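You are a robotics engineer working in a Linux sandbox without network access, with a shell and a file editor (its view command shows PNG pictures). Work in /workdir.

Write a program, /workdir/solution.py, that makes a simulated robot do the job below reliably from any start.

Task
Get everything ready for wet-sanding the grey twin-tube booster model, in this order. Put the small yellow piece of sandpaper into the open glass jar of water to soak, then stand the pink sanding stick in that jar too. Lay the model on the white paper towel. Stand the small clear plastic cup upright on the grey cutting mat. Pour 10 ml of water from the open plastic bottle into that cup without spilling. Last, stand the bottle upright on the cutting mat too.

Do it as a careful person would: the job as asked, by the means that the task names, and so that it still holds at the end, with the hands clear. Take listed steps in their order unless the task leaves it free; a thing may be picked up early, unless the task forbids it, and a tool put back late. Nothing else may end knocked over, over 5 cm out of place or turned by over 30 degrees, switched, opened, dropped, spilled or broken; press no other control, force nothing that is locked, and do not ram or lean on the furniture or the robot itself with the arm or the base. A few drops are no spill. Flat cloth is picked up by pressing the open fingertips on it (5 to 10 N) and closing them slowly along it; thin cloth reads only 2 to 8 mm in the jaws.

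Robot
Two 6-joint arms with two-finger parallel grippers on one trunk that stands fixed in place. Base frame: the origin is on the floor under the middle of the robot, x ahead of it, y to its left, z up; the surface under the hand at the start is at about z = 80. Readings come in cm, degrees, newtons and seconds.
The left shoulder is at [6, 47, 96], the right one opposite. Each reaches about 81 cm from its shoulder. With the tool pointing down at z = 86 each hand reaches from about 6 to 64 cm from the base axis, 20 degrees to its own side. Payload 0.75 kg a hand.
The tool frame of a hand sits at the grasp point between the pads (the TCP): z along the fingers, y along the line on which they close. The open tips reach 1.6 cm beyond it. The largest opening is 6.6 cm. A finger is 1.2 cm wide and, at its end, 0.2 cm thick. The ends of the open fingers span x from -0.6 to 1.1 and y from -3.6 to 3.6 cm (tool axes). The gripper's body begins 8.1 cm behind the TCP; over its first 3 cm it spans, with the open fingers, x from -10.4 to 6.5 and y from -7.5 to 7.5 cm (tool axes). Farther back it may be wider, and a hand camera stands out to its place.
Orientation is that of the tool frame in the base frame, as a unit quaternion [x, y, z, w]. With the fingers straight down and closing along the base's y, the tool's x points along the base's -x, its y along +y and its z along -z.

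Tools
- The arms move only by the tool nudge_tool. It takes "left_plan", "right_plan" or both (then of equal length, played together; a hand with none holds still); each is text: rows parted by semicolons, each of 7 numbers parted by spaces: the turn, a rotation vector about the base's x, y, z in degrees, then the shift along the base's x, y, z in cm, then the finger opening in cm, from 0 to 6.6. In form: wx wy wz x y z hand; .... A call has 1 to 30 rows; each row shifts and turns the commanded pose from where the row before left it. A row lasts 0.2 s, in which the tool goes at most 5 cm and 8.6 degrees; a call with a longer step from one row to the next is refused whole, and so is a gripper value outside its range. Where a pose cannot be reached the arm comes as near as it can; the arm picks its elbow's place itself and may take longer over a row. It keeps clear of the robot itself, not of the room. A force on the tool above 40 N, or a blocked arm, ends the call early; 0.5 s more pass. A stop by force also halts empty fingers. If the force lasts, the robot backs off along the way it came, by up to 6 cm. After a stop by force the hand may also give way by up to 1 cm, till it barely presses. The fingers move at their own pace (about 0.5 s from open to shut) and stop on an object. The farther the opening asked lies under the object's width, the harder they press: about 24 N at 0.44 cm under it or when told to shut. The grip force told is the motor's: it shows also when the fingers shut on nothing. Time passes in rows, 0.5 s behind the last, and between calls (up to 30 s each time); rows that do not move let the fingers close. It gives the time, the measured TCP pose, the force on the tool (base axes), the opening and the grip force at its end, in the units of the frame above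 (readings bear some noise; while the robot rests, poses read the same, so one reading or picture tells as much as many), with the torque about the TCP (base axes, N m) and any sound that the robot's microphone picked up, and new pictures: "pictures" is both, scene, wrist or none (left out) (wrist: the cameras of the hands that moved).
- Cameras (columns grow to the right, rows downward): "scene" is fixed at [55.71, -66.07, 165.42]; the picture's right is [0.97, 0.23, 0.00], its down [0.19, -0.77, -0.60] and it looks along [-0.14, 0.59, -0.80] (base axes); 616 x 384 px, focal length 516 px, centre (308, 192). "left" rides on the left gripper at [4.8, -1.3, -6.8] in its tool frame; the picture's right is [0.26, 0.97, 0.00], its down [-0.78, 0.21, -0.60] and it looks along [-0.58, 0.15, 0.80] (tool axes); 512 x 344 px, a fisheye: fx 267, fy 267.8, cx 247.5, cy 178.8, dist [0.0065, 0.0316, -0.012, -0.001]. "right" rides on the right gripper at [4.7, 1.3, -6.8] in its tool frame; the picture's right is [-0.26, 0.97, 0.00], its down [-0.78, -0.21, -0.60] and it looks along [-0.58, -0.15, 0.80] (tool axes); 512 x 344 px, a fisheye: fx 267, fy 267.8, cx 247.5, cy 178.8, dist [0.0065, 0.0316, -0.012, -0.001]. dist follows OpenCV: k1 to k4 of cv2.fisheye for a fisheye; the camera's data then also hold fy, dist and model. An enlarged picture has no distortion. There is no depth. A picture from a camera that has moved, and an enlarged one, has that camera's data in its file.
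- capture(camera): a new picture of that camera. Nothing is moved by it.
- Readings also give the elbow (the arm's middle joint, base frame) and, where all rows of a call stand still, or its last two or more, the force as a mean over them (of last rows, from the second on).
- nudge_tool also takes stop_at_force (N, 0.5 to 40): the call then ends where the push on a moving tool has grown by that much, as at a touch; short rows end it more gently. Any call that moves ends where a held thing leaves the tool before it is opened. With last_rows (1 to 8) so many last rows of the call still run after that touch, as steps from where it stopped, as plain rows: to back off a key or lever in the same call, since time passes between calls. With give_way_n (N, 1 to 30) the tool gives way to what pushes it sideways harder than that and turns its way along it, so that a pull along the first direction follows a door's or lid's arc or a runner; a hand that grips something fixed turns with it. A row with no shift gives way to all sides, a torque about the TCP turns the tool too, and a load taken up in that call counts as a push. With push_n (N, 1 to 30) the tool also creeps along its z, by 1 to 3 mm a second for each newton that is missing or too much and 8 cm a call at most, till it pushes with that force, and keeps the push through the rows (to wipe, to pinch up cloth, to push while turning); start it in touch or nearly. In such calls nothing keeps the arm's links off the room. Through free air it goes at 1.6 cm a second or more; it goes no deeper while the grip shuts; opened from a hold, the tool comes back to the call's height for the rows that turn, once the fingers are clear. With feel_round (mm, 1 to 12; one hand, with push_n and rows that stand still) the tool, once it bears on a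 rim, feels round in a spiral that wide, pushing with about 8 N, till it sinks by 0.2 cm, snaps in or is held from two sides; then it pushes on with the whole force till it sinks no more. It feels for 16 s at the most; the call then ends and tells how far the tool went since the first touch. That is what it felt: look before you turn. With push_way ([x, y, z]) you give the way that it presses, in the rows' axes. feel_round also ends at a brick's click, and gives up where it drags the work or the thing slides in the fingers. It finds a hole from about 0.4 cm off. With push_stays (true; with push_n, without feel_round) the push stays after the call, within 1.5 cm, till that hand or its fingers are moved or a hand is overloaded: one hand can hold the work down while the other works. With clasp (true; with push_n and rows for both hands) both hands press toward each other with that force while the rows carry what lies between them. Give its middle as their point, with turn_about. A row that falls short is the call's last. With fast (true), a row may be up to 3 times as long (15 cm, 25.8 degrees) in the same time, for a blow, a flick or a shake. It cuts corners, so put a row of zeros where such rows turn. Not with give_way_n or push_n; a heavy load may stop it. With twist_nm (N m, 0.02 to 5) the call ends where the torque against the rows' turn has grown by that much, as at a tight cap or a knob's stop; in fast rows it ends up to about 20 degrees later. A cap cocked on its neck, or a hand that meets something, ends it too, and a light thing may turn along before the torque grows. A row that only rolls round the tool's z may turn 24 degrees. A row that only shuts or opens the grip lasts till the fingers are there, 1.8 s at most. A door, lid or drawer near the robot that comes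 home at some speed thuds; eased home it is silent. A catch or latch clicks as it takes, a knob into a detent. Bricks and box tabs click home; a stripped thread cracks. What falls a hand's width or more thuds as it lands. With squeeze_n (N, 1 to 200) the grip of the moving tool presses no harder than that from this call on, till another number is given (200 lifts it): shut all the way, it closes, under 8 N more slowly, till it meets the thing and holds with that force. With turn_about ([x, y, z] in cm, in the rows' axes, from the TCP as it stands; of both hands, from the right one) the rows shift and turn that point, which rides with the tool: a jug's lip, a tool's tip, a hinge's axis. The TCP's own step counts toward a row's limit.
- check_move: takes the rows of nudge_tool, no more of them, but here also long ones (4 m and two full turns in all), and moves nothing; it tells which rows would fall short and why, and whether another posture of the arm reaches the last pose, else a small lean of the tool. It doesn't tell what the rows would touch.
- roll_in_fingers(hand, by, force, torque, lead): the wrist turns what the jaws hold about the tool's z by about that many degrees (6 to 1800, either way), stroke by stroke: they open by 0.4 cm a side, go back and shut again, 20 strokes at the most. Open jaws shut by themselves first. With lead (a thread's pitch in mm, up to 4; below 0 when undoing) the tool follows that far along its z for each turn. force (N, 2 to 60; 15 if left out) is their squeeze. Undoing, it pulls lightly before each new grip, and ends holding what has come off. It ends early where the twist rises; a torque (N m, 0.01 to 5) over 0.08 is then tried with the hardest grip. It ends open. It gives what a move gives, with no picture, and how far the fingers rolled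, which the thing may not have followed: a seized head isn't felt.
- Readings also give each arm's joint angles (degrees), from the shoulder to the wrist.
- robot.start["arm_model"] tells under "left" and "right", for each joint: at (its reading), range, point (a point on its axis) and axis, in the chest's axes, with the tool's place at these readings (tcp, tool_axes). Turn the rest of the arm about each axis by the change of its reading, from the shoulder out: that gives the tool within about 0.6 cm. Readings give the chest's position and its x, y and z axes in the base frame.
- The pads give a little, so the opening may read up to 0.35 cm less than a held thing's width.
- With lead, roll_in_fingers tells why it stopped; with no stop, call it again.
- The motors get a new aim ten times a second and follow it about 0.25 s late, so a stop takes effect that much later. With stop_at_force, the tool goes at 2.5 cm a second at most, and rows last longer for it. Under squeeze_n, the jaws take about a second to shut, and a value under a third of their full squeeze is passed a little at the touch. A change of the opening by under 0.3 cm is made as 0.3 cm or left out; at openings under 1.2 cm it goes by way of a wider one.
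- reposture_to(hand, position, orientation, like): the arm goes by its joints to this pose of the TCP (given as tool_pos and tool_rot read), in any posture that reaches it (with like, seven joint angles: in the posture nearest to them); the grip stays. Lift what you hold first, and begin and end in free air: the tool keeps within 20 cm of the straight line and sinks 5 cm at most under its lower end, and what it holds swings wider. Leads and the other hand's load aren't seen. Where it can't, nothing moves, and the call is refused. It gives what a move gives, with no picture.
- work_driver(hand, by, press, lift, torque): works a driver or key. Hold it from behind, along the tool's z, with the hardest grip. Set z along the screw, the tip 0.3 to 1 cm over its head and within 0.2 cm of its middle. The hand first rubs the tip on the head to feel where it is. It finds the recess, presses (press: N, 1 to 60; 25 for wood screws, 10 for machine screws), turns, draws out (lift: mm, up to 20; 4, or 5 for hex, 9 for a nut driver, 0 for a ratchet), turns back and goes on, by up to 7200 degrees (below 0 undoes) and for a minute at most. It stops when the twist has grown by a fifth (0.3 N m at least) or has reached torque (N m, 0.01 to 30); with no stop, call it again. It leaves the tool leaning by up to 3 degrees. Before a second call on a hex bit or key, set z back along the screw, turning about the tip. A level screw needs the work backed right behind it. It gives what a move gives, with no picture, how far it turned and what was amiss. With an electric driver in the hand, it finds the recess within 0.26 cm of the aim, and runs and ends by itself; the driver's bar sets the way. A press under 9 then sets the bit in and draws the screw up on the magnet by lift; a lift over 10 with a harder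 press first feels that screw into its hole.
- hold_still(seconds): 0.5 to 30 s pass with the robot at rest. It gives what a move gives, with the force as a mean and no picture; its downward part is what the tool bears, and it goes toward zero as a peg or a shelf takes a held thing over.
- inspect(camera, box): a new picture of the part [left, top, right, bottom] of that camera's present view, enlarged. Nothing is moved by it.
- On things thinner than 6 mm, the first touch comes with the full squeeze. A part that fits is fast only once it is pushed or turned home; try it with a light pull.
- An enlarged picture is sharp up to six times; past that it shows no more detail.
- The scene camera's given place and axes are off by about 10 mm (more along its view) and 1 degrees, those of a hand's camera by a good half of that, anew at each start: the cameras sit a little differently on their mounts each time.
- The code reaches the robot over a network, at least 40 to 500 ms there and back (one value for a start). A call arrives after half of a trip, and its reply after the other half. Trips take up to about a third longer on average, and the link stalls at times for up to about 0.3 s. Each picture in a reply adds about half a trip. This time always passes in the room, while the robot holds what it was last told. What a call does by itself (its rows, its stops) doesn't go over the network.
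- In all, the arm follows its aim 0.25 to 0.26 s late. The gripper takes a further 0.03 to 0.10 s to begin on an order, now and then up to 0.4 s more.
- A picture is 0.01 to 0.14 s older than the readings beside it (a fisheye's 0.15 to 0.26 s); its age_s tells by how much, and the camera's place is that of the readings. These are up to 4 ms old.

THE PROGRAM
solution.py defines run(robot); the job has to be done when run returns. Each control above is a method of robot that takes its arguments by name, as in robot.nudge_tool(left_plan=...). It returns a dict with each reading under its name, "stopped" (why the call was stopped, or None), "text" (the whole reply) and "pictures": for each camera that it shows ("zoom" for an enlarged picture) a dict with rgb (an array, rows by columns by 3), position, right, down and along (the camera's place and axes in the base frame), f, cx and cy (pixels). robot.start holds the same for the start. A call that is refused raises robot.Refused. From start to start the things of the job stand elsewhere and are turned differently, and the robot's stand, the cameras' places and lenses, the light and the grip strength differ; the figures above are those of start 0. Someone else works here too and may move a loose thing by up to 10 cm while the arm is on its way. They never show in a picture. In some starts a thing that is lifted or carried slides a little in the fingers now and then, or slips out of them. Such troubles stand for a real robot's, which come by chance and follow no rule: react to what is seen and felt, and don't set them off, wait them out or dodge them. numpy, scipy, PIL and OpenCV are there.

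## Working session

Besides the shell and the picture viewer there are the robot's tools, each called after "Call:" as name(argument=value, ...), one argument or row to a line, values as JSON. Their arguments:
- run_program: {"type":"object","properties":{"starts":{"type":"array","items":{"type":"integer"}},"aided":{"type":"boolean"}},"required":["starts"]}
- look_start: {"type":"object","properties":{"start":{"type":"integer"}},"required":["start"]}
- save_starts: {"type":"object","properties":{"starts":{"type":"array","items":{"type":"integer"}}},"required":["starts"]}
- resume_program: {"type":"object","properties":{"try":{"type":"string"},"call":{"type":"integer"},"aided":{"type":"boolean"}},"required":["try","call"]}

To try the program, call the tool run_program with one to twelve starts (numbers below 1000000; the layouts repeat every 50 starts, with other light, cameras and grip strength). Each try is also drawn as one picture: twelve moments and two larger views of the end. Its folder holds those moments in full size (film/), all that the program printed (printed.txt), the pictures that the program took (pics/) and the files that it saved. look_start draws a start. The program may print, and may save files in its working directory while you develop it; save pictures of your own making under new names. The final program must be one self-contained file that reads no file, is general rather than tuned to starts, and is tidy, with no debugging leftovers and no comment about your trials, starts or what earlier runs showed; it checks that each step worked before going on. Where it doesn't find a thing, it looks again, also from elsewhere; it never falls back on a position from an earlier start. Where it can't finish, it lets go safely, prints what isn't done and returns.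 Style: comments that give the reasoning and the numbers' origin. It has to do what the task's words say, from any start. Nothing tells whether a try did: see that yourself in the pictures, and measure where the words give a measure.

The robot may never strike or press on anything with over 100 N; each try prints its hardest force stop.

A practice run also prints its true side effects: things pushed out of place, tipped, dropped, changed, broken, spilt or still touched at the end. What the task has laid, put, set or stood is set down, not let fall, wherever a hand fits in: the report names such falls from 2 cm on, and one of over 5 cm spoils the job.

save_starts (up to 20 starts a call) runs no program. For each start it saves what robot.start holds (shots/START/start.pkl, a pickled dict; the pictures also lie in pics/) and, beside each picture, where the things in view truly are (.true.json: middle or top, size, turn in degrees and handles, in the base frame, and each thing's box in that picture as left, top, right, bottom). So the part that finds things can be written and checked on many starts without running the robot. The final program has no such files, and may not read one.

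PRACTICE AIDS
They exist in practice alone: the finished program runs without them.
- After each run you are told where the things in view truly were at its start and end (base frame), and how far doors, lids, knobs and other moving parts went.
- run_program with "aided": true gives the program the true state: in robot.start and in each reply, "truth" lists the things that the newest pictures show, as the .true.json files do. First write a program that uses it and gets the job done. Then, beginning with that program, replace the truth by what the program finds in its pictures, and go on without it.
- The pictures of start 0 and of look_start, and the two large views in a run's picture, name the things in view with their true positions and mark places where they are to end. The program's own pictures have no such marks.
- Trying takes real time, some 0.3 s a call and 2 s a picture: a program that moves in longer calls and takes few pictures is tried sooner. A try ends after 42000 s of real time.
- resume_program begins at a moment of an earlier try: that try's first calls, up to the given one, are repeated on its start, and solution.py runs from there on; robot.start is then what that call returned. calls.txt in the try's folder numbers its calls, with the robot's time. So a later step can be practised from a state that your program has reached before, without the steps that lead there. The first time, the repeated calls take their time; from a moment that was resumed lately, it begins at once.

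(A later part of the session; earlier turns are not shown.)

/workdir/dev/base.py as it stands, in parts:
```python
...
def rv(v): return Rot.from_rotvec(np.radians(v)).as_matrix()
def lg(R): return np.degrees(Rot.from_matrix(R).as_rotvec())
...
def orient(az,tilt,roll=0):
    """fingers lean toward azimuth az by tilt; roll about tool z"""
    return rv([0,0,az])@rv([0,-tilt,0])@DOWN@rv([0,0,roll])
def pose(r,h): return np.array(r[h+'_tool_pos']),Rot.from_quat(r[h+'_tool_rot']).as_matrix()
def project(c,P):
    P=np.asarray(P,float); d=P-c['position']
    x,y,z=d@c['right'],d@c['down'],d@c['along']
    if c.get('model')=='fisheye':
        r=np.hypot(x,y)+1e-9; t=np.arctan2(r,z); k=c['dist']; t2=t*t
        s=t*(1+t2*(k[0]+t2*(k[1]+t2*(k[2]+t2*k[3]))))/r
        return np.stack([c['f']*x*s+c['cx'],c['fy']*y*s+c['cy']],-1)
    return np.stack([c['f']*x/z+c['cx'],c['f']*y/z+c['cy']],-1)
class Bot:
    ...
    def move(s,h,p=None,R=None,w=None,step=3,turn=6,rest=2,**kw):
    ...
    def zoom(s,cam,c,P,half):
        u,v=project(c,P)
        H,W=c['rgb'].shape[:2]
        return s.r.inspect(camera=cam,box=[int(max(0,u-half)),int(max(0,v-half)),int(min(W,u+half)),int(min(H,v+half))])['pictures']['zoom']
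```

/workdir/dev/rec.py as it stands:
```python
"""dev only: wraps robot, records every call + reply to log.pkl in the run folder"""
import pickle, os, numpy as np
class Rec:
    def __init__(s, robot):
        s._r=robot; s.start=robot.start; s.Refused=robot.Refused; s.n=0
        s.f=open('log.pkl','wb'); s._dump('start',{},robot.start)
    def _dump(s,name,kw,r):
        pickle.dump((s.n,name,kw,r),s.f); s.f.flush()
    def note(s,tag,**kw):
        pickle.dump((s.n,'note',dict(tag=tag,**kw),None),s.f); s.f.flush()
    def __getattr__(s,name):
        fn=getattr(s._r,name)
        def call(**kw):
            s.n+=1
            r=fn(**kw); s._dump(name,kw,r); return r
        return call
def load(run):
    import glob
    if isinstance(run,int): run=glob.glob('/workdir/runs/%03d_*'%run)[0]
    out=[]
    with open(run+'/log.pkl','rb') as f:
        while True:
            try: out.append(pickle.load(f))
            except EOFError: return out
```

View /workdir/dev/m.png

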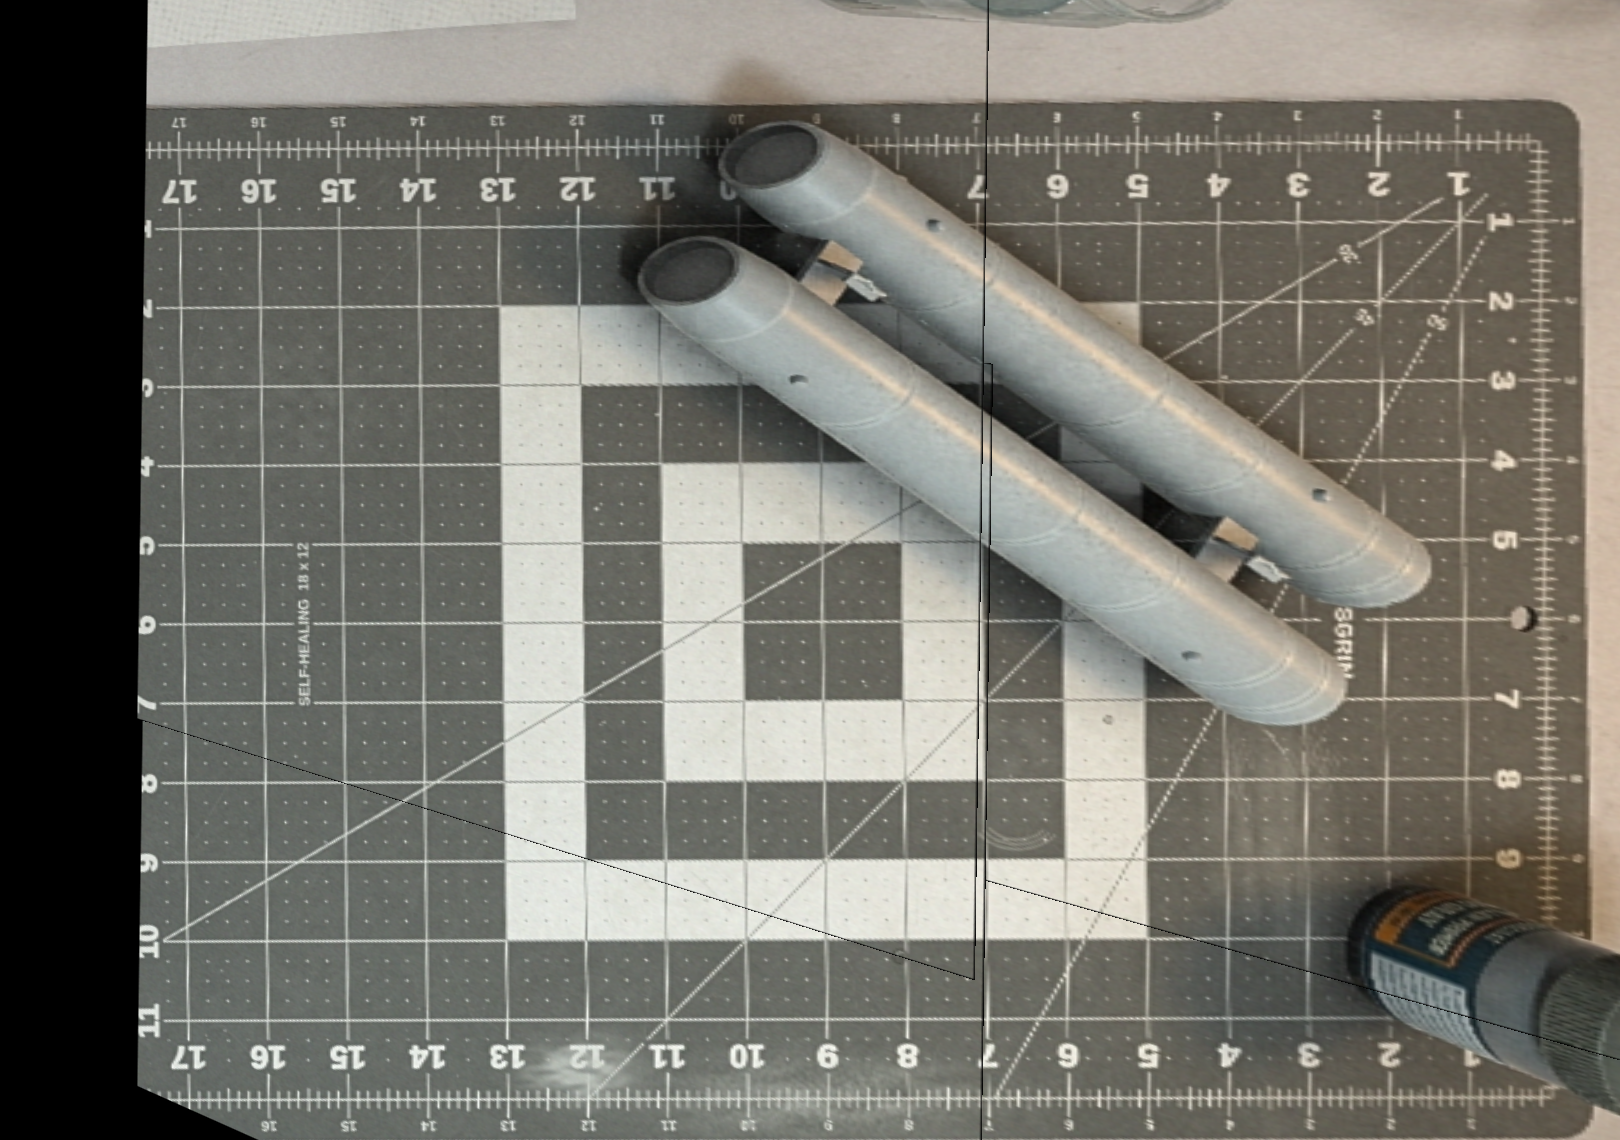

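```bash
cd /workdir/dev; cat > mat.py <<'E'
from base import *
from scipy.ndimage import map_coordinates, gaussian_filter1d
from scipy.optimize import least_squares
IN=2.54
def mat_model():
    """points, normals (dark->light), kind (0 step,1 ridge); mat frame: x across (12in), y along (18in)"""
    P=[];N=[];K=[]
    for half,sg in((4,-1),(3,1),(2,-1),(1,1)):
        for t in np.arange(-half+.25,half,.5):
            for n in([1,0],[-1,0],[0,1],[0,-1]):
                n=np.array(n,float); P.append((n*half+n[::-1]*t)*IN); N.append(n*sg); K.append(0)
    for n,h,l in(([1,0],16.55,22.5),([-1,0],16.55,22.5),([0,1],24.2,15),([0,-1],24.2,15)):
        n=np.array(n,float)
        for t in np.arange(-l,l+.1,1.5): P.append(n*h+n[::-1]*t);N.append(n);K.append(2)
    for i in range(-5,6):
        for t in np.arange(-7.75,8,.5):
            if max(abs(i),abs(t))>4.1: P.append([i*IN,t*IN]);N.append([1,0]);K.append(1)
    for i in range(-8,9):
        for t in np.arange(-4.75,5,.5):
            if max(abs(i),abs(t))>4.1: P.append([t*IN,i*IN]);N.append([0,1]);K.append(1)
    z=np.zeros((len(P),1))
    return np.hstack([P,z]),np.hstack([N,z]),np.array(K)
MP,MN,MK=mat_model()
def moved(c,x,piv=None):
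    R=rv(x[:3]); d=dict(c); piv=c['position'] if piv is None else piv
    d['position']=piv+R@(c['position']-piv)+x[3:6]
    for k in('right','down','along'): d[k]=R@c[k]
    return d
def template(ppc):
    xs=np.arange(-18,18,1/ppc); ys=np.arange(-26,26,1/ppc); X,Y=np.meshgrid(xs,ys,indexing='ij')
    m=np.maximum(abs(X),abs(Y))/IN
    return (((m>3)&(m<4))|((m>1)&(m<2))|(abs(X)>16.55)|(abs(Y)>24.2)).astype(np.float32)
def gray(c): return c['rgb'].astype(np.float32).mean(2)
def refine(c,centre,ranges,verbose=False):
    g=gray(c); H,W=g.shape; P=MP+centre
    for rng in ranges:
        uv=project(c,P); n3=project(c,P+MN*.05)-uv; t=project(c,P+np.cross(MN,[0,0,1])*.05)-uv
        t/=np.linalg.norm(t,axis=1)[:,None]; n=np.stack([t[:,1],-t[:,0]],1); sc=(n*n3).sum(1)/.05; n*=np.sign(sc)[:,None]; sc=abs(sc)
        ok=(uv[:,0]>3)&(uv[:,0]<W-4)&(uv[:,1]>3)&(uv[:,1]<H-4)&((P-c['position'])@c['along']>1)&((MK!=1)|((rng<1.1)&(sc>3)))
        s=np.linspace(-1,1,41)[None]*np.maximum(rng*sc,2.5)[:,None]
        def samp(o):
            return sum(map_coordinates(g,[uv[:,1,None]+(s+o)*n[:,1,None]+k*t[:,1,None],uv[:,0,None]+(s+o)*n[:,0,None]+k*t[:,0,None]],order=1,mode='nearest') for k in(-1.5,0,1.5))/3
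        a,m,b=samp(-1.2),samp(0),samp(1.2); a2,b2=samp(-2.2),samp(2.2)
        resp=np.where((MK==1)[:,None],2*(m-np.maximum(a2,b2))+0*m,(b-a)*(np.minimum(a,a2)>35))
        resp=np.where((MK==1)[:,None],(2*m-a2-b2)*(abs(a2-b2)<25),resp)
        j=resp[:,1:-1].argmax(1)+1; i=np.arange(len(j)); y0,y1,y2=resp[i,j-1],resp[i,j],resp[i,j+1]
        off=s[i,j]+(s[:,1]-s[:,0])*np.clip(.5*(y0-y2)/np.minimum(y0-2*y1+y2,-1e-6),-.5,.5)
        ok&=y1>12
        q=uv+n*off[:,None]
        f=lambda x:((project(moved(c,x),P[ok])-q[ok])*n[ok]).sum(1)
        r=least_squares(f,np.zeros(6),loss='cauchy',f_scale=max(.4,rng*np.median(sc[ok])*.15))
        c=moved(c,r.x)
    e=abs(r.fun)
    return c,(e<.7).sum(),ok.sum(),np.median(e),q[ok]
def coarse(c,centre):
    ppc=2; T=template(ppc); best=(-1,)
    for yaw in(-6,-3,0,3,6):
        xs=np.arange(-26,26,1/ppc); ys=np.arange(-34,34,1/ppc); X,Y=np.meshgrid(xs,ys,indexing='ij')
        P=np.stack([X,Y,0*X],-1)@rv([0,0,yaw]).T+centre
        uv=project(c,P).astype(np.float32)
        o=cv2.remap(gray(c),uv[...,0],uv[...,1],cv2.INTER_LINEAR); v=(o>55).astype(np.float32)
        o=(o-cv2.GaussianBlur(o*v,(0,0),6)/(cv2.GaussianBlur(v,(0,0),6)+1e-3))*v
        Tz=T-cv2.GaussianBlur(T,(0,0),6)
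        m=cv2.matchTemplate(o,Tz,cv2.TM_CCORR)
        i,j=np.unravel_index(m.argmax(),m.shape)
        if m.max()>best[0]: best=(m.max(),yaw,rv([0,0,yaw])@[i/ppc-8,j/ppc-8,0])
    _,yaw,d=best
    return moved(moved(c,np.r_[0,0,0,-d]),np.r_[0,0,-yaw,0,0,0],centre)
def fit(c,centre):
    return refine(coarse(c,centre),centre,[1.5,1.2,1.0,.6,.4,.25,.2])
def axes(c): return np.stack([c['right'],c['down'],c['along']],1)
if __name__=='__main__':
    from rec import load; import pickle
    out={}
    for s,cen in((0,[67.2,-14.9,80.2]),(1,[67.2,-19.9,80.2]),(8,[67.2,-14.9,80.2])):
        L=load(f'/workdir/runs/004_start{s}'); cen=np.array(cen); out[s]=[]
        c=L[0][3]['pictures']['scene']; c2,a,b,e,q=fit(c,cen); print('scene',a,b,e,(c2['position']-c['position']).round(2),lg(axes(c2)@axes(c).T).round(2))
        for n,name,kw,r in L:
            if 'right' not in r['pictures']: continue
            c=r['pictures']['right']; c2,a,b,e,q=fit(c,cen)
            p,R=pose(r,'right'); dR=axes(c2)@axes(c).T
            tcp=c2['position']+dR@(p-c['position'])
            print(n,a,b,'%.2f'%e,'dtcp',(tcp-p).round(2),'drot',lg(dR).round(2),'tool',(R.T@lg(dR)).round(2),np.round(r['right_joint angles']).astype(int))
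            out[s].append((r,c2,a,b,e))
    pickle.dump(out,open('matfits.pkl','wb'))
E
python3 mat.py
```

```text
scene 541 577 0.15886134398087168 [ 0.3  -0.64 -0.81] [ 0.63  0.43 -0.16]
0 364 420 0.25 dtcp [-0.16 -0.15  0.39] drot [-1.42 -1.06  3.73] tool [ 1.45 -1.08 -3.71] [50  9  0 78  0 93 50]
6 366 413 0.23 dtcp [-0.15 -0.12  0.46] drot [-1.41 -0.99  3.67] tool [ 1.44 -1.01 -3.65] [50  9  0 78  0 93 50]
7 362 410 0.24 dtcp [-0.15 -0.13  0.45] drot [-1.43 -0.99  3.69] tool [ 1.45 -1.02 -3.67] [50  9  0 78  0 93 50]
8 365 413 0.23 dtcp [-0.15 -0.15  0.46] drot [-1.39 -1.    3.68] tool [ 1.41 -1.03 -3.67] [50  9  0 78  0 93 50]
9 347 388 0.25 dtcp [-0.15 -0.07  0.62] drot [-1.64 -0.76  3.54] tool [ 1.67 -0.78 -3.53] [41  6  0 80  0 95 41]
10 399 439 0.21 dtcp [-0.11 -0.34  0.51] drot [-1.77 -0.94  3.63] tool [ 2.01  0.12 -3.62] [32 21  0 63  1 96  2]
12 406 456 0.20 dtcp [-0.22 -0.33  0.5 ] drot [-2.36 -1.14  3.69] tool [ 1.94  0.26 -4.08] [29 23  0 70  1 78 -1]
14 424 465 0.20 dtcp [-0.43 -0.33  0.39] drot [-2.98 -1.58  3.72] tool [ 1.48  0.19 -4.79] [28 25  0 78  2 51 -3]
16 382 416 0.15 dtcp [-0.67 -0.17  0.34] drot [-2.81 -1.4   3.89] tool [ 1.03 -0.6  -4.86] [28 25  0 79  1 51 38]
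18 426 463 0.18 dtcp [-0.43 -0.31  0.38] drot [-2.98 -1.58  3.72] tool [ 1.5   0.2  -4.79] [28 25  0 79  2 51 -3]
20 356 393 0.18 dtcp [-0.18 -0.36  0.5 ] drot [-2.89 -1.83  3.73] tool [ 1.27  1.01 -4.79] [ 28  26   0  78   2  52 -43]
22 435 468 0.18 dtcp [-0.45 -0.33  0.37] drot [-2.94 -1.61  3.71] tool [ 1.5   0.16 -4.77] [28 26  0 78  2 51 -3]
24 348 365 0.19 dtcp [-0.63 -0.2   0.15] drot [-3.67 -1.85  3.14] tool [ 0.88  0.32 -5.09] [ 24  20   0  88  10  30 -13]
26 281 299 0.18 dtcp [-0.93  0.25  0.17] drot [-3.7  -1.74  3.43] tool [ 0.29 -0.49 -5.3 ] [22 25  0 79  9 33 77]
28 469 499 0.13 dtcp [-0.71  0.48  0.46] drot [-2.99 -1.88  3.53] tool [-0.21  0.13 -4.99] [ 23  25   0  78   7  34 138]
30 252 258 0.14 dtcp [-0.61  0.6   0.5 ] drot [-2.81 -0.62  4.  ] tool [-0.76 -0.55 -4.84] [ 30  21   0  81 -19  55 128]
33 308 347 0.19 dtcp [-0.02 -0.49  0.27] drot [-2.62 -2.27  3.25] tool [ 0.47  1.71 -4.41] [ 16  22   0  77  24  63 -81]
35 340 374 0.23 dtcp [-0.21 -0.37  0.45] drot [-2.05 -0.78  4.26] tool [ 1.82  0.05 -4.44] [23 23  0 84  1 68  2]
37 287 315 0.18 dtcp [-0.01 -0.33  0.49] drot [-1.13 -0.4   4.05] tool [ 2.22  0.07 -3.59] [23 38  0 61  2 96  2]
39 333 371 0.24 dtcp [-0.2  -0.37  0.47] drot [-2.03 -0.74  4.34] tool [ 1.92  0.06 -4.45] [23 26  0 84  1 68  3]
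41 397 442 0.19 dtcp [-0.06 -0.36  0.51] drot [-1.71 -0.94  3.68] tool [ 2.03  0.09 -3.63] [32 22  0 62  1 97  2]
scene 501 547 0.17706771812788746 [-0.24 -0.6   0.84] [0.21 0.31 0.36]
0 344 375 0.20 dtcp [-0.03  0.16 -0.07] drot [ 0.29  0.4  -0.77] tool [-0.29  0.41  0.76] [38 -4  0 95  0 90 38]
6 341 375 0.18 dtcp [-0.05  0.16 -0.08] drot [ 0.28  0.38 -0.77] tool [-0.29  0.38  0.76] [38 -4  0 95  0 90 38]
7 343 378 0.19 dtcp [-0.02  0.17 -0.1 ] drot [ 0.28  0.38 -0.78] tool [-0.29  0.39  0.77] [38 -4  0 95  0 90 38]
8 346 380 0.20 dtcp [-0.04  0.17 -0.11] drot [ 0.26  0.36 -0.76] tool [-0.26  0.36  0.76] [38 -4  0 95  0 90 38]
9 367 414 0.20 dtcp [-0.04  0.18 -0.19] drot [ 0.29  0.32 -0.78] tool [-0.29  0.32  0.78] [41  4  0 80  0 95 41]
10 423 478 0.21 dtcp [-0.12  0.01 -0.19] drot [ 0.02  0.09 -0.66] tool [-0.06  0.06  0.66] [33 21  0 63  1 96  3]
12 454 500 0.20 dtcp [-0.08  0.01 -0.2 ] drot [ 0.05  0.06 -0.7 ] tool [0.05 0.02 0.7 ] [29 22  0 71  1 77 -1]
14 444 479 0.18 dtcp [-0.08 -0.01 -0.14] drot [ 0.26  0.06 -0.66] tool [ 0.05 -0.08  0.71] [28 25  0 79  1 51 -2]
16 367 410 0.15 dtcp [-0.11  0.04 -0.18] drot [ 0.64  0.15 -0.41] tool [-0.43  0.1   0.64] [28 25  0 79  1 50 38]
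18 424 467 0.17 dtcp [-0.07 -0.02 -0.18] drot [ 0.25  0.08 -0.64] tool [ 0.04 -0.06  0.68] [28 26  0 79  2 51 -2]
20 337 365 0.15 dtcp [-0.02 -0.05 -0.14] drot [ 0.03 -0.23 -0.81] tool [0.46 0.09 0.69] [ 28  26   0  79   2  52 -43]
22 426 461 0.19 dtcp [-0.08 -0.02 -0.17] drot [ 0.24  0.07 -0.63] tool [ 0.04 -0.06  0.68] [28 26  0 79  2 51 -2]
24 324 344 0.15 dtcp [-0.02 -0.05 -0.07] drot [ 0.31  0.14 -0.6 ] tool [ 0.16 -0.04  0.67] [ 24  20   0  89  10  29 -12]
26 293 311 0.17 dtcp [-0.06  0.1  -0.03] drot [ 1.01 -0.09 -0.14] tool [-0.57  0.5   0.69] [23 25  0 78  9 33 77]
28 486 507 0.12 dtcp [ 0.04  0.03 -0.01] drot [ 1.28 -0.66 -0.29] tool [-0.28  1.22  0.76] [ 23  25   0  77   7  34 139]
30 291 297 0.15 dtcp [-0.03  0.14 -0.13] drot [ 1.21 -0.43 -0.08] tool [-0.41  1.02  0.65] [ 30  21   0  81 -18  55 128]
33 282 314 0.15 dtcp [ 0.05 -0.13 -0.15] drot [-0.17 -0.27 -0.97] tool [0.67 0.37 0.68] [ 16  21   0  78  24  62 -82]
35 326 359 0.21 dtcp [-0.05 -0.02 -0.23] drot [ 0.1   0.11 -0.7 ] tool [-0.06  0.05  0.71] [23 23  0 84  0 66  2]
37 242 265 0.20 dtcp [-0.16 -0.06 -0.3 ] drot [-0.15  0.   -0.59] tool [-0.01  0.05  0.61] [23 38  0 61  1 96  3]
39 302 336 0.24 dtcp [-0.03 -0.03 -0.22] drot [ 0.12  0.09 -0.64] tool [-0.11  0.03  0.65] [23 26  0 83  0 68  3]
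41 415 472 0.21 dtcp [-0.09 -0.   -0.21] drot [-0.    0.06 -0.66] tool [-0.05  0.05  0.66] [32 23  0 62  0 96  2]
scene 497 544 0.15274873268800807 [-0.84  3.26 -1.8 ] [-0.52  0.18 -0.45]
0 368 416 0.17 dtcp [-0.65 -0.69  1.11] drot [ 1.54  2.48 -3.94] tool [-1.57  2.51  3.91] [51 10  0 78  0 93 50]
6 371 414 0.18 dtcp [-0.65 -0.69  1.13] drot [ 1.54  2.49 -3.94] tool [-1.57  2.51  3.91] [50 10  0 78  0 94 50]
7 369 412 0.17 dtcp [-0.65 -0.71  1.16] drot [ 1.56  2.49 -3.91] tool [-1.59  2.51  3.88] [50 10  0 78  0 94 50]
8 370 411 0.17 dtcp [-0.64 -0.7   1.17] drot [ 1.56  2.49 -3.91] tool [-1.59  2.51  3.89] [50 10  0 78  0 94 50]
9 359 381 0.17 dtcp [-0.66 -0.58  1.2 ] drot [ 2.04  2.26 -3.88] tool [-2.09  2.29  3.84] [41  6  0 80  0 95 41]
10 376 433 0.21 dtcp [-0.34 -0.98  1.12] drot [ 2.69  1.8  -3.66] tool [-3.24  0.2   3.65] [32 21  0 63  0 96  3]
12 396 438 0.19 dtcp [-0.48 -1.1   0.95] drot [ 3.24  1.83 -4.23] tool [-2.94 -0.09  4.81] [29 22  0 70  1 78 -1]
14 443 477 0.18 dtcp [-0.51 -1.44  0.67] drot [ 3.86  2.11 -4.67] tool [-1.99 -0.21  6.09] [28 25  0 78  2 51 -3]
16 395 434 0.15 dtcp [-0.86 -1.03  0.6 ] drot [ 3.54  2.13 -4.79] tool [-1.25  1.13  6.1 ] [28 25  0 79  1 50 38]
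18 436 472 0.17 dtcp [-0.5  -1.42  0.65] drot [ 3.84  2.1  -4.75] tool [-2.   -0.2   6.13] [28 25  0 79  2 51 -3]
20 385 418 0.12 dtcp [ 0.   -1.53  0.85] drot [ 4.18  2.3  -4.64] tool [-1.77 -1.75  6.17] [ 28  26   0  78   2  52 -43]
22 424 457 0.15 dtcp [-0.52 -1.45  0.65] drot [ 3.88  2.07 -4.7 ] tool [-2.03 -0.25  6.1 ] [28 26  0 78  2 51 -3]
24 348 370 0.16 dtcp [-0.47 -1.81  0.31] drot [ 4.7   2.26 -4.38] tool [-0.85 -0.54  6.73] [ 24  20   0  88  11  30 -14]
26 280 300 0.17 dtcp [-0.89 -0.74  0.52] drot [ 4.27  2.79 -4.19] tool [0.33 0.68 6.56] [23 24  0 79  9 32 77]
28 495 520 0.11 dtcp [-0.43 -0.43  1.01] drot [ 4.48  3.05 -3.5 ] tool [1.55 0.3  6.25] [ 23  25   0  78   7  34 138]
30 258 264 0.11 dtcp [-0.85  0.11  0.44] drot [ 3.57  2.26 -4.84] tool [2.41 0.83 5.9 ] [ 30  21   0  81 -18  55 127]
33 321 354 0.14 dtcp [ 0.46 -1.47  1.11] drot [ 4.42  2.49 -3.89] tool [-0.3  -3.33  5.45] [ 16  22   0  77  24  63 -81]
35 348 386 0.23 dtcp [-0.48 -0.92  0.93] drot [ 3.09  1.37 -5.05] tool [-2.91  0.13  5.34] [23 23  0 84  1 67  2]
37 285 315 0.18 dtcp [-0.15 -0.73  1.23] drot [ 2.28  1.08 -4.32] tool [-3.56  0.17  3.51] [23 38  0 60  1 97  2]
39 328 363 0.18 dtcp [-0.46 -0.89  0.96] drot [ 2.95  1.28 -5.13] tool [-2.96  0.14  5.28] [23 26  0 83  0 68  3]
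41 376 428 0.21 dtcp [-0.32 -0.97  1.05] drot [ 2.6   1.76 -3.75] tool [-3.24  0.19  3.66] [32 23  0 62  1 97  2]
```

```bash
cd /workdir/dev; cat > kin.py <<'E'
from base import *
from mat import axes
import pickle
from rec import load
from scipy.optimize import least_squares
J=[0,1,3,4,5,6]
class Kin:
    def __init__(s,m):
        s.at=np.array(m['at'])[J]; s.pt=np.array(m['point'])[J]+[0,0,96]; s.ax=np.array(m['axis'])[J]; s.ax/=np.linalg.norm(s.ax,axis=1)[:,None]
        s.tcp=np.array(m['tcp'])+[0,0,96]; s.R=Rot.from_matrix(np.array(m['tool_axes']).T).as_matrix()
    def fk(s,q):
        R=np.eye(3); t=np.zeros(3); pts=[];axs=[]
        for a,p,d in zip(s.ax,s.pt,q-s.at):
            pts.append(R@p+t); axs.append(R@a)
            Rj=rv(a*d); t=t+R@(p-Rj@p); R=R@Rj
        return R@s.tcp+t,R@s.R,np.array(pts),np.array(axs)
if __name__=='__main__':
  out=pickle.load(open('matfits.pkl','rb'))
  np.set_printoptions(precision=2,suppress=True,linewidth=200)
  for s in out:
    K=Kin(load(f'/workdir/runs/004_start{s}')[0][3]['arm_model']['right'])
    D=out[s][3:]
    e=[];
    for r,c2,*_ in D:
        q=np.array(r['right_joint angles'])[J]; p,R,_,_=K.fk(q); p2,R2=pose(r,'right'); c=r['pictures']['right']
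        e.append(np.r_[p-p2,lg(R@R2.T),R2.T@(c['position']-p2)])
    print('fk vs reading',np.mean(e,0),np.std(e,0))
    def res(x,mode):
        o=[]
        for r,c2,*_ in D:
            q=np.array(r['right_joint angles'])[J]; c=r['pictures']['right']
            p,R,pts,axs=K.fk(q)
            dq=x[:6].copy()
            if mode>=1:
                # gravity torques of point masses
                ms=[(pts[2],1,1.),((pts[2]+pts[4])/2,2,1.),(p-R[:,2]*12,5,1.)]
                tq=np.array([sum(np.cross(m-pts[j],[0,0,-w])@axs[j] for m,k,w in ms if k>=j) for j in range(6)])/30
                dq[[1,2,3,4]]+=x[12:16]*tq[[1,2,3,4]]
            if mode>=2:
                F=np.array(r['right_force']);M=np.array(r['right_moment'])
                tq=np.array([(np.cross((p-pts[j])/100,F)+M)@axs[j] for j in range(6)])
                dq+=x[16:22]*tq
            p1,R1,_,_=K.fk(q+dq); dR=R1@R.T
            cp=p1+dR@(c['position']-p)+R1@x[6:9]; cR=R1@rv(x[9:12])@R1.T@dR@axes(c)
            o.append(np.r_[(cp-c2['position']),lg(cR@axes(c2).T)*.3])
        return np.r_[np.ravel(o),x*.003]
    for mode,n in((0,12),(1,16),(2,22)):
        r=least_squares(res,np.zeros(n),args=(mode,))
        print(s,mode,r.x,'rms',r.fun[:-n].reshape(-1,6).std(0)/[1,1,1,.3,.3,.3])
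E
python3 kin.py
```

```text
fk vs reading [ 0.    0.   -0.01  0.   -0.01  0.    4.73  1.26 -6.78] [0.02 0.02 0.02 0.06 0.04 0.06 0.03 0.02 0.02]
0 0 [ 0.71  0.06  0.33 -1.79 -0.61  0.14  0.34 -0.47 -0.77  0.32  0.31 -3.21] rms [0.03 0.06 0.05 0.1  0.09 0.04]
0 1 [ 0.72  0.32  1.67 -1.79 -0.6   6.7   0.39 -1.06 -0.82  0.32  0.24 -9.75 -0.06 -0.89 -0.31  0.06] rms [0.04 0.06 0.04 0.1  0.08 0.05]
0 2 [  0.7    0.43   1.9   -1.77  -0.62   9.01   0.41  -1.27  -0.84   0.35   0.23 -12.07  -0.08  -1.04  -0.26   0.2    0.06  -0.01   0.01   0.34  -0.01  -0.15] rms [0.03 0.05 0.04 0.1  0.07 0.05]
fk vs reading [-0.01 -0.01  0.   -0.02  0.01  0.02  4.73  1.29 -6.8 ] [0.01 0.02 0.04 0.06 0.06 0.05 0.04 0.02 0.02]
1 0 [-0.03 -0.21  0.67  0.1  -1.03 -9.81 -0.26  0.87 -0.03  0.03  0.6  10.41] rms [0.05 0.05 0.05 0.06 0.07 0.08]
1 1 [-0.02 -0.36  1.14  0.1  -1.02 -9.29 -0.25  0.83 -0.06  0.04  0.57  9.9   0.06 -0.29 -0.54 -0.74] rms [0.05 0.05 0.04 0.05 0.07 0.09]
1 2 [-0.04 -0.32  1.36  0.12 -1.04 -8.6  -0.22  0.78 -0.08  0.05  0.56  9.19  0.05 -0.44 -0.29 -0.67  0.03 -0.01  0.01 -0.02 -0.    0.15] rms [0.05 0.05 0.04 0.05 0.07 0.08]
fk vs reading [ 0.01  0.   -0.   -0.01 -0.    0.01  4.72  1.24 -6.8 ] [0.03 0.03 0.04 0.05 0.07 0.07 0.02 0.04 0.02]
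8 0 [-1.57  0.05 -0.11  3.56  0.56 -8.64  0.43  0.53 -1.    0.25 -0.47 11.1 ] rms [0.06 0.06 0.04 0.11 0.07 0.14]
8 1 [-1.57 -0.11  0.65  3.55  0.5  -8.23  0.44  0.5  -1.02  0.25 -0.46 10.69  0.06 -0.49 -1.37  0.68] rms [0.06 0.06 0.04 0.11 0.07 0.14]
8 2 [-1.57 -0.18  0.57  3.54  0.49 -5.57  0.52  0.26 -1.01  0.24 -0.46  8.03  0.08 -0.44 -1.25  0.7  -0.02  0.01 -0.01 -0.26  0.02 -0.55] rms [0.06 0.06 0.04 0.11 0.08 0.14]
```

```bash
cd /workdir; cat > solution.py <<'E'
import sys; sys.path.insert(0,'/workdir/dev')
from base import *; from rec import Rec
from kin import Kin,J
import io,contextlib
def run(robot):
    robot=Rec(robot); b=Bot(robot); sc=robot.start['pictures']['scene']
    K=Kin(robot.start['arm_model']['right'])
    with contextlib.redirect_stdout(io.StringIO()):
      for q in (np.array([25,22,80,0,55,0.]),np.array([25,5,100,40,40,0.])):
        p,R,_,_=K.fk(q); b.move('right',p,R); robot.note('q',q=q.copy())
        steps=[.3]*6+[-.3]*12+[.3]*8+[0,0,3,0,-.3,-3,0,.3,-.5,1,-1,1.5,-1.5,2,-2,.1,.1,.1]
        for s in steps:
            q=q+s*np.array([1,1,-1,2,2,2]); p,R,_,_=K.fk(q); b.move('right',p,R,rest=0,step=5,turn=8.5); robot.note('q',q=q.copy())
E
```

```text
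(no output)
```

Call:
run_program(
  starts=[0,8],
)

```text
start 0: the program ran to its end; ended at 93 s after 90 calls; force stops 0; side effects: none; picture: runs/005_start0/film.png
truly, at the start (base frame, cm): curled sandpaper middle [33.5, -16.5, 80.2], its own corners [[33.5, -13.6, 80.0], [30.8, -17.6, 80.0], [33.6, -19.4, 80.0], [36.2, -15.4, 80.0]], 100% lying open; rinse jar middle [34.8, -9.7, 83.7], turned -178.0 degrees; fine sanding stick middle [31.9, 6.3, 80.4], turned -98.0 degrees; twin booster model middle [60.3, -10.3, 81.8], turned -126.0 degrees; paper towel middle [41.0, -37.0, 80.0], its own corners [[32.4, -23.5, 80.3], [34.1, -51.4, 80.1], [49.6, -50.5, 80.0], [47.9, -22.6, 80.3]], 100% lying open; water cup middle [45.5, 7.7, 81.9], turned 168.0 degrees; cutting mat top [67.5, -9.0, 80.2], turned -90.0 degrees; water bottle middle [43.5, -3.9, 88.1], turned 44.0 degrees; unpainted model wing middle [55.0, 22.5, 80.2], turned -95.0 degrees; stirring stick middle [51.5, 32.0, 80.1], turned -87.0 degrees; black clamp handle middle [62.5, 15.5, 80.7], turned to -0.0 degrees (shut 0.0, open 40.0); cutting mat middle [67.2, -14.9, 80.1], turned -90.0 degrees; spring clamp middle [63.7, 16.7, 80.6], turned -52.0 degrees
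truly, at the end (base frame, cm): curled sandpaper middle [33.5, -16.5, 80.2], its own corners [[33.5, -13.6, 80.0], [30.8, -17.6, 80.0], [33.6, -19.4, 80.0], [36.2, -15.4, 80.0]], 100% lying open; rinse jar middle [34.8, -9.7, 83.7], turned -178.0 degrees; fine sanding stick middle [31.9, 6.3, 80.4], turned -98.0 degrees; twin booster model middle [60.3, -10.3, 81.8], turned -126.0 degrees; paper towel middle [41.0, -37.0, 80.0], its own corners [[32.4, -23.5, 80.3], [34.1, -51.4, 80.1], [49.6, -50.5, 80.0], [47.9, -22.6, 80.3]], 100% lying open; water cup middle [45.5, 7.7, 81.9], turned 168.0 degrees; cutting mat top [67.5, -9.0, 80.2], turned -90.0 degrees; water bottle middle [43.5, -3.9, 88.1], turned 44.0 degrees; cutting mat middle [67.2, -14.9, 80.1], turned -90.0 degrees; display base middle [58.0, -47.5, 81.0], turned -90.0 degrees; unpainted model wing middle [55.0, 22.5, 80.2], turned -95.0 degrees; primer jar lid middle [77.8, 3.6, 85.3], turned -73.0 degrees; stirring stick middle [51.5, 32.0, 80.1], turned -87.0 degrees; primer jar middle [77.8, 3.6, 83.0], turned -73.0 degrees; black clamp handle middle [62.5, 15.5, 80.7], turned to -0.0 degrees (shut 0.0, open 40.0); spring clamp middle [63.7, 16.7, 80.6], turned -52.0 degrees
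truly, parts that move: black clamp handle turns from 0 (shut) to 40 (open) degrees: -0 at the start, -0 to -0 on the way, -0 at the end

start 8: the program ran to its end; ended at 113 s after 90 calls; force stops 0; side effects: none; picture: runs/005_start8/film.png
truly, at the start (base frame, cm): curled sandpaper middle [33.5, -16.5, 80.2], its own corners [[33.5, -13.6, 80.0], [30.8, -17.6, 80.0], [33.6, -19.4, 80.0], [36.2, -15.4, 80.0]], 100% lying open; rinse jar middle [44.8, -13.3, 83.7], turned 166.0 degrees; fine sanding stick middle [30.0, 8.1, 80.4], turned -3.0 degrees; twin booster model middle [60.3, -10.3, 81.8], turned -126.0 degrees; paper towel middle [41.0, -37.0, 80.0], its own corners [[32.4, -23.5, 80.3], [34.1, -51.4, 80.1], [49.6, -50.5, 80.0], [47.9, -22.6, 80.3]], 100% lying open; water cup middle [35.9, -1.0, 81.9], turned 145.0 degrees; cutting mat top [67.5, -9.0, 80.2], turned -90.0 degrees; water bottle middle [45.1, 12.8, 88.1], turned -149.0 degrees; unpainted model wing middle [55.0, 22.5, 80.2], turned -95.0 degrees; black clamp handle middle [62.5, 15.5, 80.7], turned to -0.0 degrees (shut 0.0, open 40.0); stirring stick middle [51.5, 32.0, 80.1], turned -87.0 degrees; cutting mat middle [67.2, -14.9, 80.1], turned -90.0 degrees; spring clamp middle [63.7, 16.7, 80.6], turned -52.0 degrees
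truly, at the end (base frame, cm): curled sandpaper middle [33.5, -16.5, 80.2], its own corners [[33.5, -13.6, 80.0], [30.8, -17.6, 80.0], [33.6, -19.4, 80.0], [36.2, -15.4, 80.0]], 100% lying open; rinse jar middle [44.8, -13.3, 83.7], turned 166.0 degrees; fine sanding stick middle [30.0, 8.1, 80.4], turned -3.0 degrees; twin booster model middle [60.3, -10.3, 81.8], turned -126.0 degrees; paper towel middle [41.0, -37.0, 80.0], its own corners [[32.4, -23.5, 80.3], [34.1, -51.4, 80.1], [49.6, -50.5, 80.0], [47.9, -22.6, 80.3]], 100% lying open; water cup middle [35.9, -1.0, 81.9], turned 145.0 degrees; cutting mat top [67.5, -9.0, 80.2], turned -90.0 degrees; water bottle middle [45.1, 12.8, 88.1], turned -149.0 degrees; cutting mat middle [67.2, -14.9, 80.1], turned -90.0 degrees; display base middle [58.0, -47.5, 81.0], turned -90.0 degrees; unpainted model wing middle [55.0, 22.5, 80.2], turned -95.0 degrees; primer jar lid middle [77.8, 3.6, 85.3], turned -73.0 degrees; primer jar middle [77.8, 3.6, 83.0], turned -73.0 degrees; black clamp handle middle [62.5, 15.5, 80.7], turned to -0.0 degrees (shut 0.0, open 40.0); stirring stick middle [51.5, 32.0, 80.1], turned -87.0 degrees; spring clamp middle [63.7, 16.7, 80.6], turned -52.0 degrees
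truly, parts that move: black clamp handle turns from 0 (shut) to 40 (open) degrees: -0 at the start, -0 to -0 on the way, -0 at the end
```

```bash
cd /workdir/dev; python3 -c "import matplotlib" ; cat > plot.py <<'E'
import cv2,numpy as np
def plot(series,w=600,h=260,title='',dots=True):
    """series: list of (x,y)"""
    im=np.full((h,w,3),255,np.uint8); X=np.concatenate([np.asarray(s[0],float) for s in series]);Y=np.concatenate([np.asarray(s[1],float) for s in series])
    x0,x1,y0,y1=np.nanmin(X),np.nanmax(X)+1e-9,np.nanmin(Y),np.nanmax(Y)+1e-9
    f=lambda x,y:(int(45+(x-x0)/(x1-x0)*(w-55)),int(h-20-(y-y0)/(y1-y0)*(h-40)))
    for v in np.linspace(y0,y1,5): cv2.line(im,f(x0,v),f(x1,v),(225,225,225)); cv2.putText(im,'%.2f'%v,(0,f(x0,v)[1]),0,.35,(0,0,0))
    for v in np.linspace(x0,x1,7): cv2.line(im,f(v,y0),f(v,y1),(225,225,225)); cv2.putText(im,'%.1f'%v,(f(v,y0)[0]-12,h-5),0,.35,(0,0,0))
    cols=[(200,0,0),(0,0,220),(0,150,0),(0,140,220),(160,0,160),(120,120,0),(0,0,0)]
    for k,(x,y) in enumerate(series):
        pts=[f(a,b) for a,b in zip(x,y) if np.isfinite(b)]
        for a,b in zip(pts,pts[1:]): cv2.line(im,a,b,cols[k%7],1,cv2.LINE_AA)
        if dots:
            for a in pts: cv2.circle(im,a,2,cols[k%7],-1)
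    cv2.putText(im,title,(50,12),0,.45,(0,0,0)); return im
def grid(ims,cols):
    h=max(i.shape[0] for i in ims);w=max(i.shape[1] for i in ims); rows=(len(ims)+cols-1)//cols
    M=np.zeros((rows*h,cols*w,3),np.uint8)
    for k,i in enumerate(ims):
        if i.ndim==2: i=np.dstack([i]*3)
        r,c=divmod(k,cols); M[r*h:r*h+i.shape[0],c*w:c*w+i.shape[1]]=i
    return M
E
cat > fr.py <<'E'
from kin import *; from plot import *
ims=[[] for _ in range(6)]
for s in (0,8):
    L=load(f'/workdir/runs/005_start{s}'); Q=[];C=[]
    for a,b in zip(L,L[1:]):
        if b[1]=='note': Q.append(np.array(a[3]['right_joint angles'])[J]); C.append(b[2]['q'])
    Q=np.array(Q);C=np.array(C); n=len(Q)//2
    for j in range(6): ims[j].append(plot([(range(n),C[:n,j]-C[0,j]),(range(n),Q[:n,j]-C[0,j]),(range(n),Q[n:,j]-C[n,j])],800,220,f'start {s} joint {j}'))
cv2.imwrite('m.png',grid(sum(ims,[]),2))
E
python3 fr.py
```

```text
Traceback (most recent call last):
  File "<string>", line 1, in <module>
    import matplotlib
ModuleNotFoundError: No module named 'matplotlib'
```

View /workdir/dev/m.png

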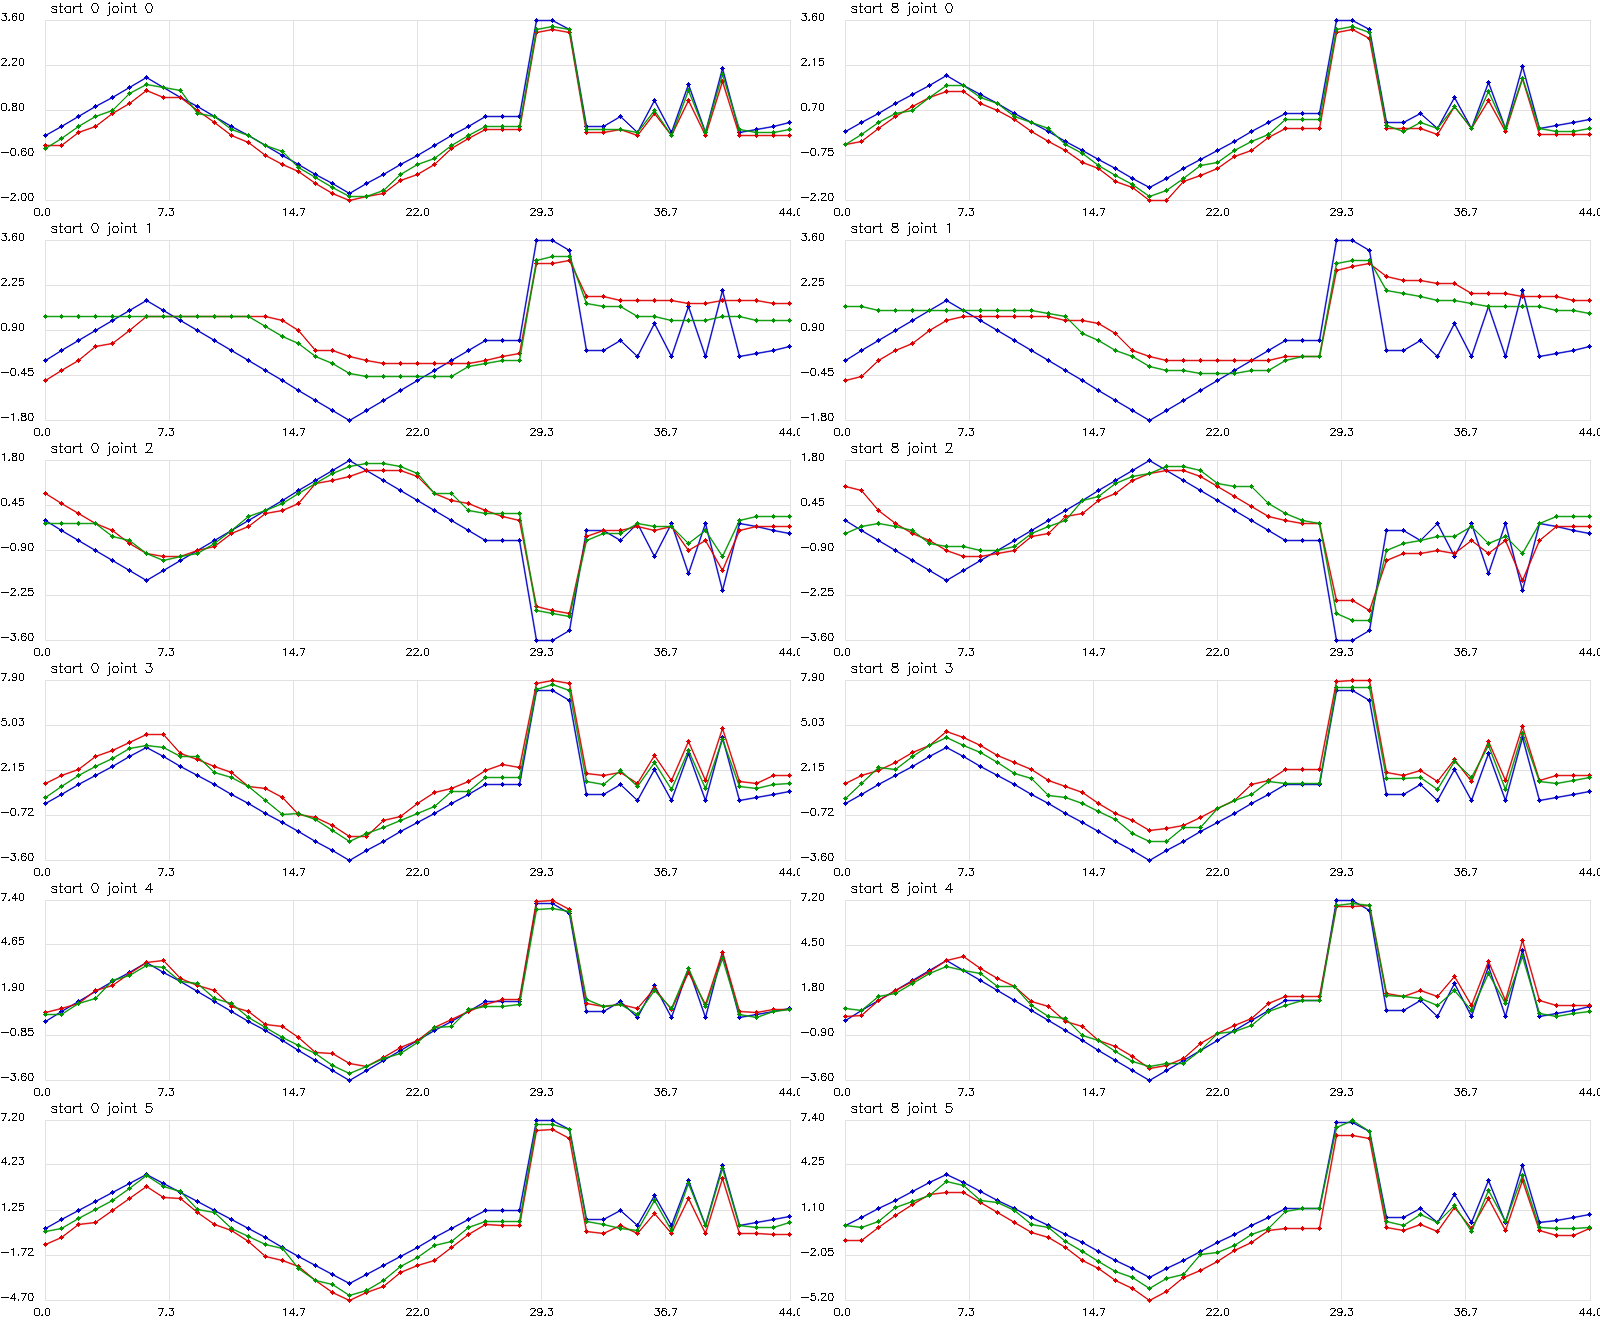

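```bash
cd /workdir; cat > solution.py <<'E'
import sys; sys.path.insert(0,'/workdir/dev')
from base import *; from rec import Rec
import io,contextlib
def run(robot):
    robot=Rec(robot); b=Bot(robot); sc=robot.start['pictures']['scene']
    with contextlib.redirect_stdout(io.StringIO()):
        for P in ([60,-25,80],[74,-25,80],[60,-2,80],[74,-2,80]): b.zoom('scene',sc,P,70)
        for p,az,t,ro in [([45,-22,105],30,0,0),([55,-20,95],30,25,40),([55,-20,95],30,25,-40),([62,-22,100],30,45,90),([62,-22,100],30,45,150),([55,-25,100],0,30,90),([55,-25,100],60,30,-30),([50,-28,92],20,-15,0)]:
            r=b.move('right',p,orient(az,t,ro),pictures='wrist')
        p=np.array([52,-32,95.])
        for t,ros in ((0,(-120,-90,-60,-30,0,30,60,90,120)),(50,(120,80,40,0,-40,-80,-120))):
          for ro in ros:
            R=orient(20,t,ro); r=b.move('right',p+R[:,2]*4,R,pictures='wrist')
            b.zoom('scene',sc,p-R[:,2]*5,95); robot.note('g')
            b.zoom('scene',sc,p+R[:,2]*1,45); robot.note('f')
        for w in (4,2,0):
          for ro in (-120,-30,60):
            R=orient(20,50,ro); r=b.move('right',p+R[:,2]*4,R,w=w,rest=4,pictures='wrist')
            b.zoom('scene',sc,p+R[:,2]*1,45); robot.note('f')
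E
```

```text
(no output)
```

Call:
run_program(
  starts=[9],
  aided=true,
)

```text
start 9: the program ran to its end; ended at 120 s after 81 calls; force stops 0; side effects: none; picture: runs/006_start9/film.png
truly, at the start (base frame, cm): curled sandpaper middle [33.5, -16.5, 80.2], its own corners [[33.5, -13.6, 80.0], [30.8, -17.6, 80.0], [33.6, -19.4, 80.0], [36.2, -15.4, 80.0]], 100% lying open; rinse jar middle [44.9, -18.0, 83.7], turned 4.0 degrees; fine sanding stick middle [32.2, 3.4, 80.4], turned 91.0 degrees; twin booster model middle [60.3, -10.4, 81.8], turned -126.0 degrees; paper towel middle [41.0, -37.0, 80.0], its own corners [[32.4, -23.6, 80.3], [34.1, -51.4, 80.1], [49.6, -50.5, 80.0], [47.9, -22.6, 80.3]], 100% lying open; water cup middle [45.2, -1.8, 81.9], turned -48.0 degrees; cutting mat top [67.5, -9.0, 80.2], turned -90.0 degrees; water bottle middle [45.1, 18.1, 88.1], turned 29.0 degrees; cutting mat middle [67.2, -14.9, 80.1], turned -90.0 degrees; unpainted model wing middle [55.0, 22.5, 80.2], turned -95.0 degrees; display base middle [58.0, -47.5, 81.0], turned -90.0 degrees; stirring stick middle [51.5, 32.0, 80.1], turned -87.0 degrees
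truly, at the end (base frame, cm): curled sandpaper middle [33.5, -16.5, 80.2], its own corners [[33.5, -13.6, 80.0], [30.8, -17.6, 80.0], [33.6, -19.4, 80.0], [36.2, -15.4, 80.0]], 100% lying open; rinse jar middle [44.9, -18.0, 83.7], turned 4.0 degrees; fine sanding stick middle [32.2, 3.4, 80.4], turned 91.0 degrees; twin booster model middle [60.3, -10.4, 81.8], turned -126.0 degrees; paper towel middle [41.0, -37.0, 80.0], its own corners [[32.4, -23.6, 80.3], [34.1, -51.4, 80.1], [49.6, -50.5, 80.0], [47.9, -22.6, 80.3]], 100% lying open; water cup middle [45.2, -1.8, 81.9], turned -48.0 degrees; cutting mat top [67.5, -9.0, 80.2], turned -90.0 degrees; water bottle middle [45.1, 18.1, 88.1], turned 29.0 degrees; display base middle [58.0, -47.5, 81.0], turned -90.0 degrees; cutting mat middle [67.2, -14.9, 80.1], turned -90.0 degrees; wide brush middle [59.3, -56.7, 80.4], turned 1.0 degrees; round brush middle [60.1, -59.4, 80.4], turned 4.0 degrees; fine brush middle [60.9, -62.7, 80.4], turned 7.0 degrees; primer jar lid middle [77.8, 3.6, 85.3], turned -73.0 degrees; primer jar middle [77.8, 3.6, 83.0], turned -73.0 degrees; unpainted model wing middle [55.0, 22.5, 80.2], turned -95.0 degrees
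truly, parts that move: black clamp handle turns from 0 (shut) to 40 (open) degrees: -0 at the start, -0 to -0 on the way, -0 at the end; booth fan switch turns from -13 (shut) to 13 (open) degrees: -13 at the start, -13 to -13 on the way, -13 at the end; booth light switch turns from -13 (shut) to 13 (open) degrees: -13 at the start, -13 to -13 on the way, -13 at the end
```

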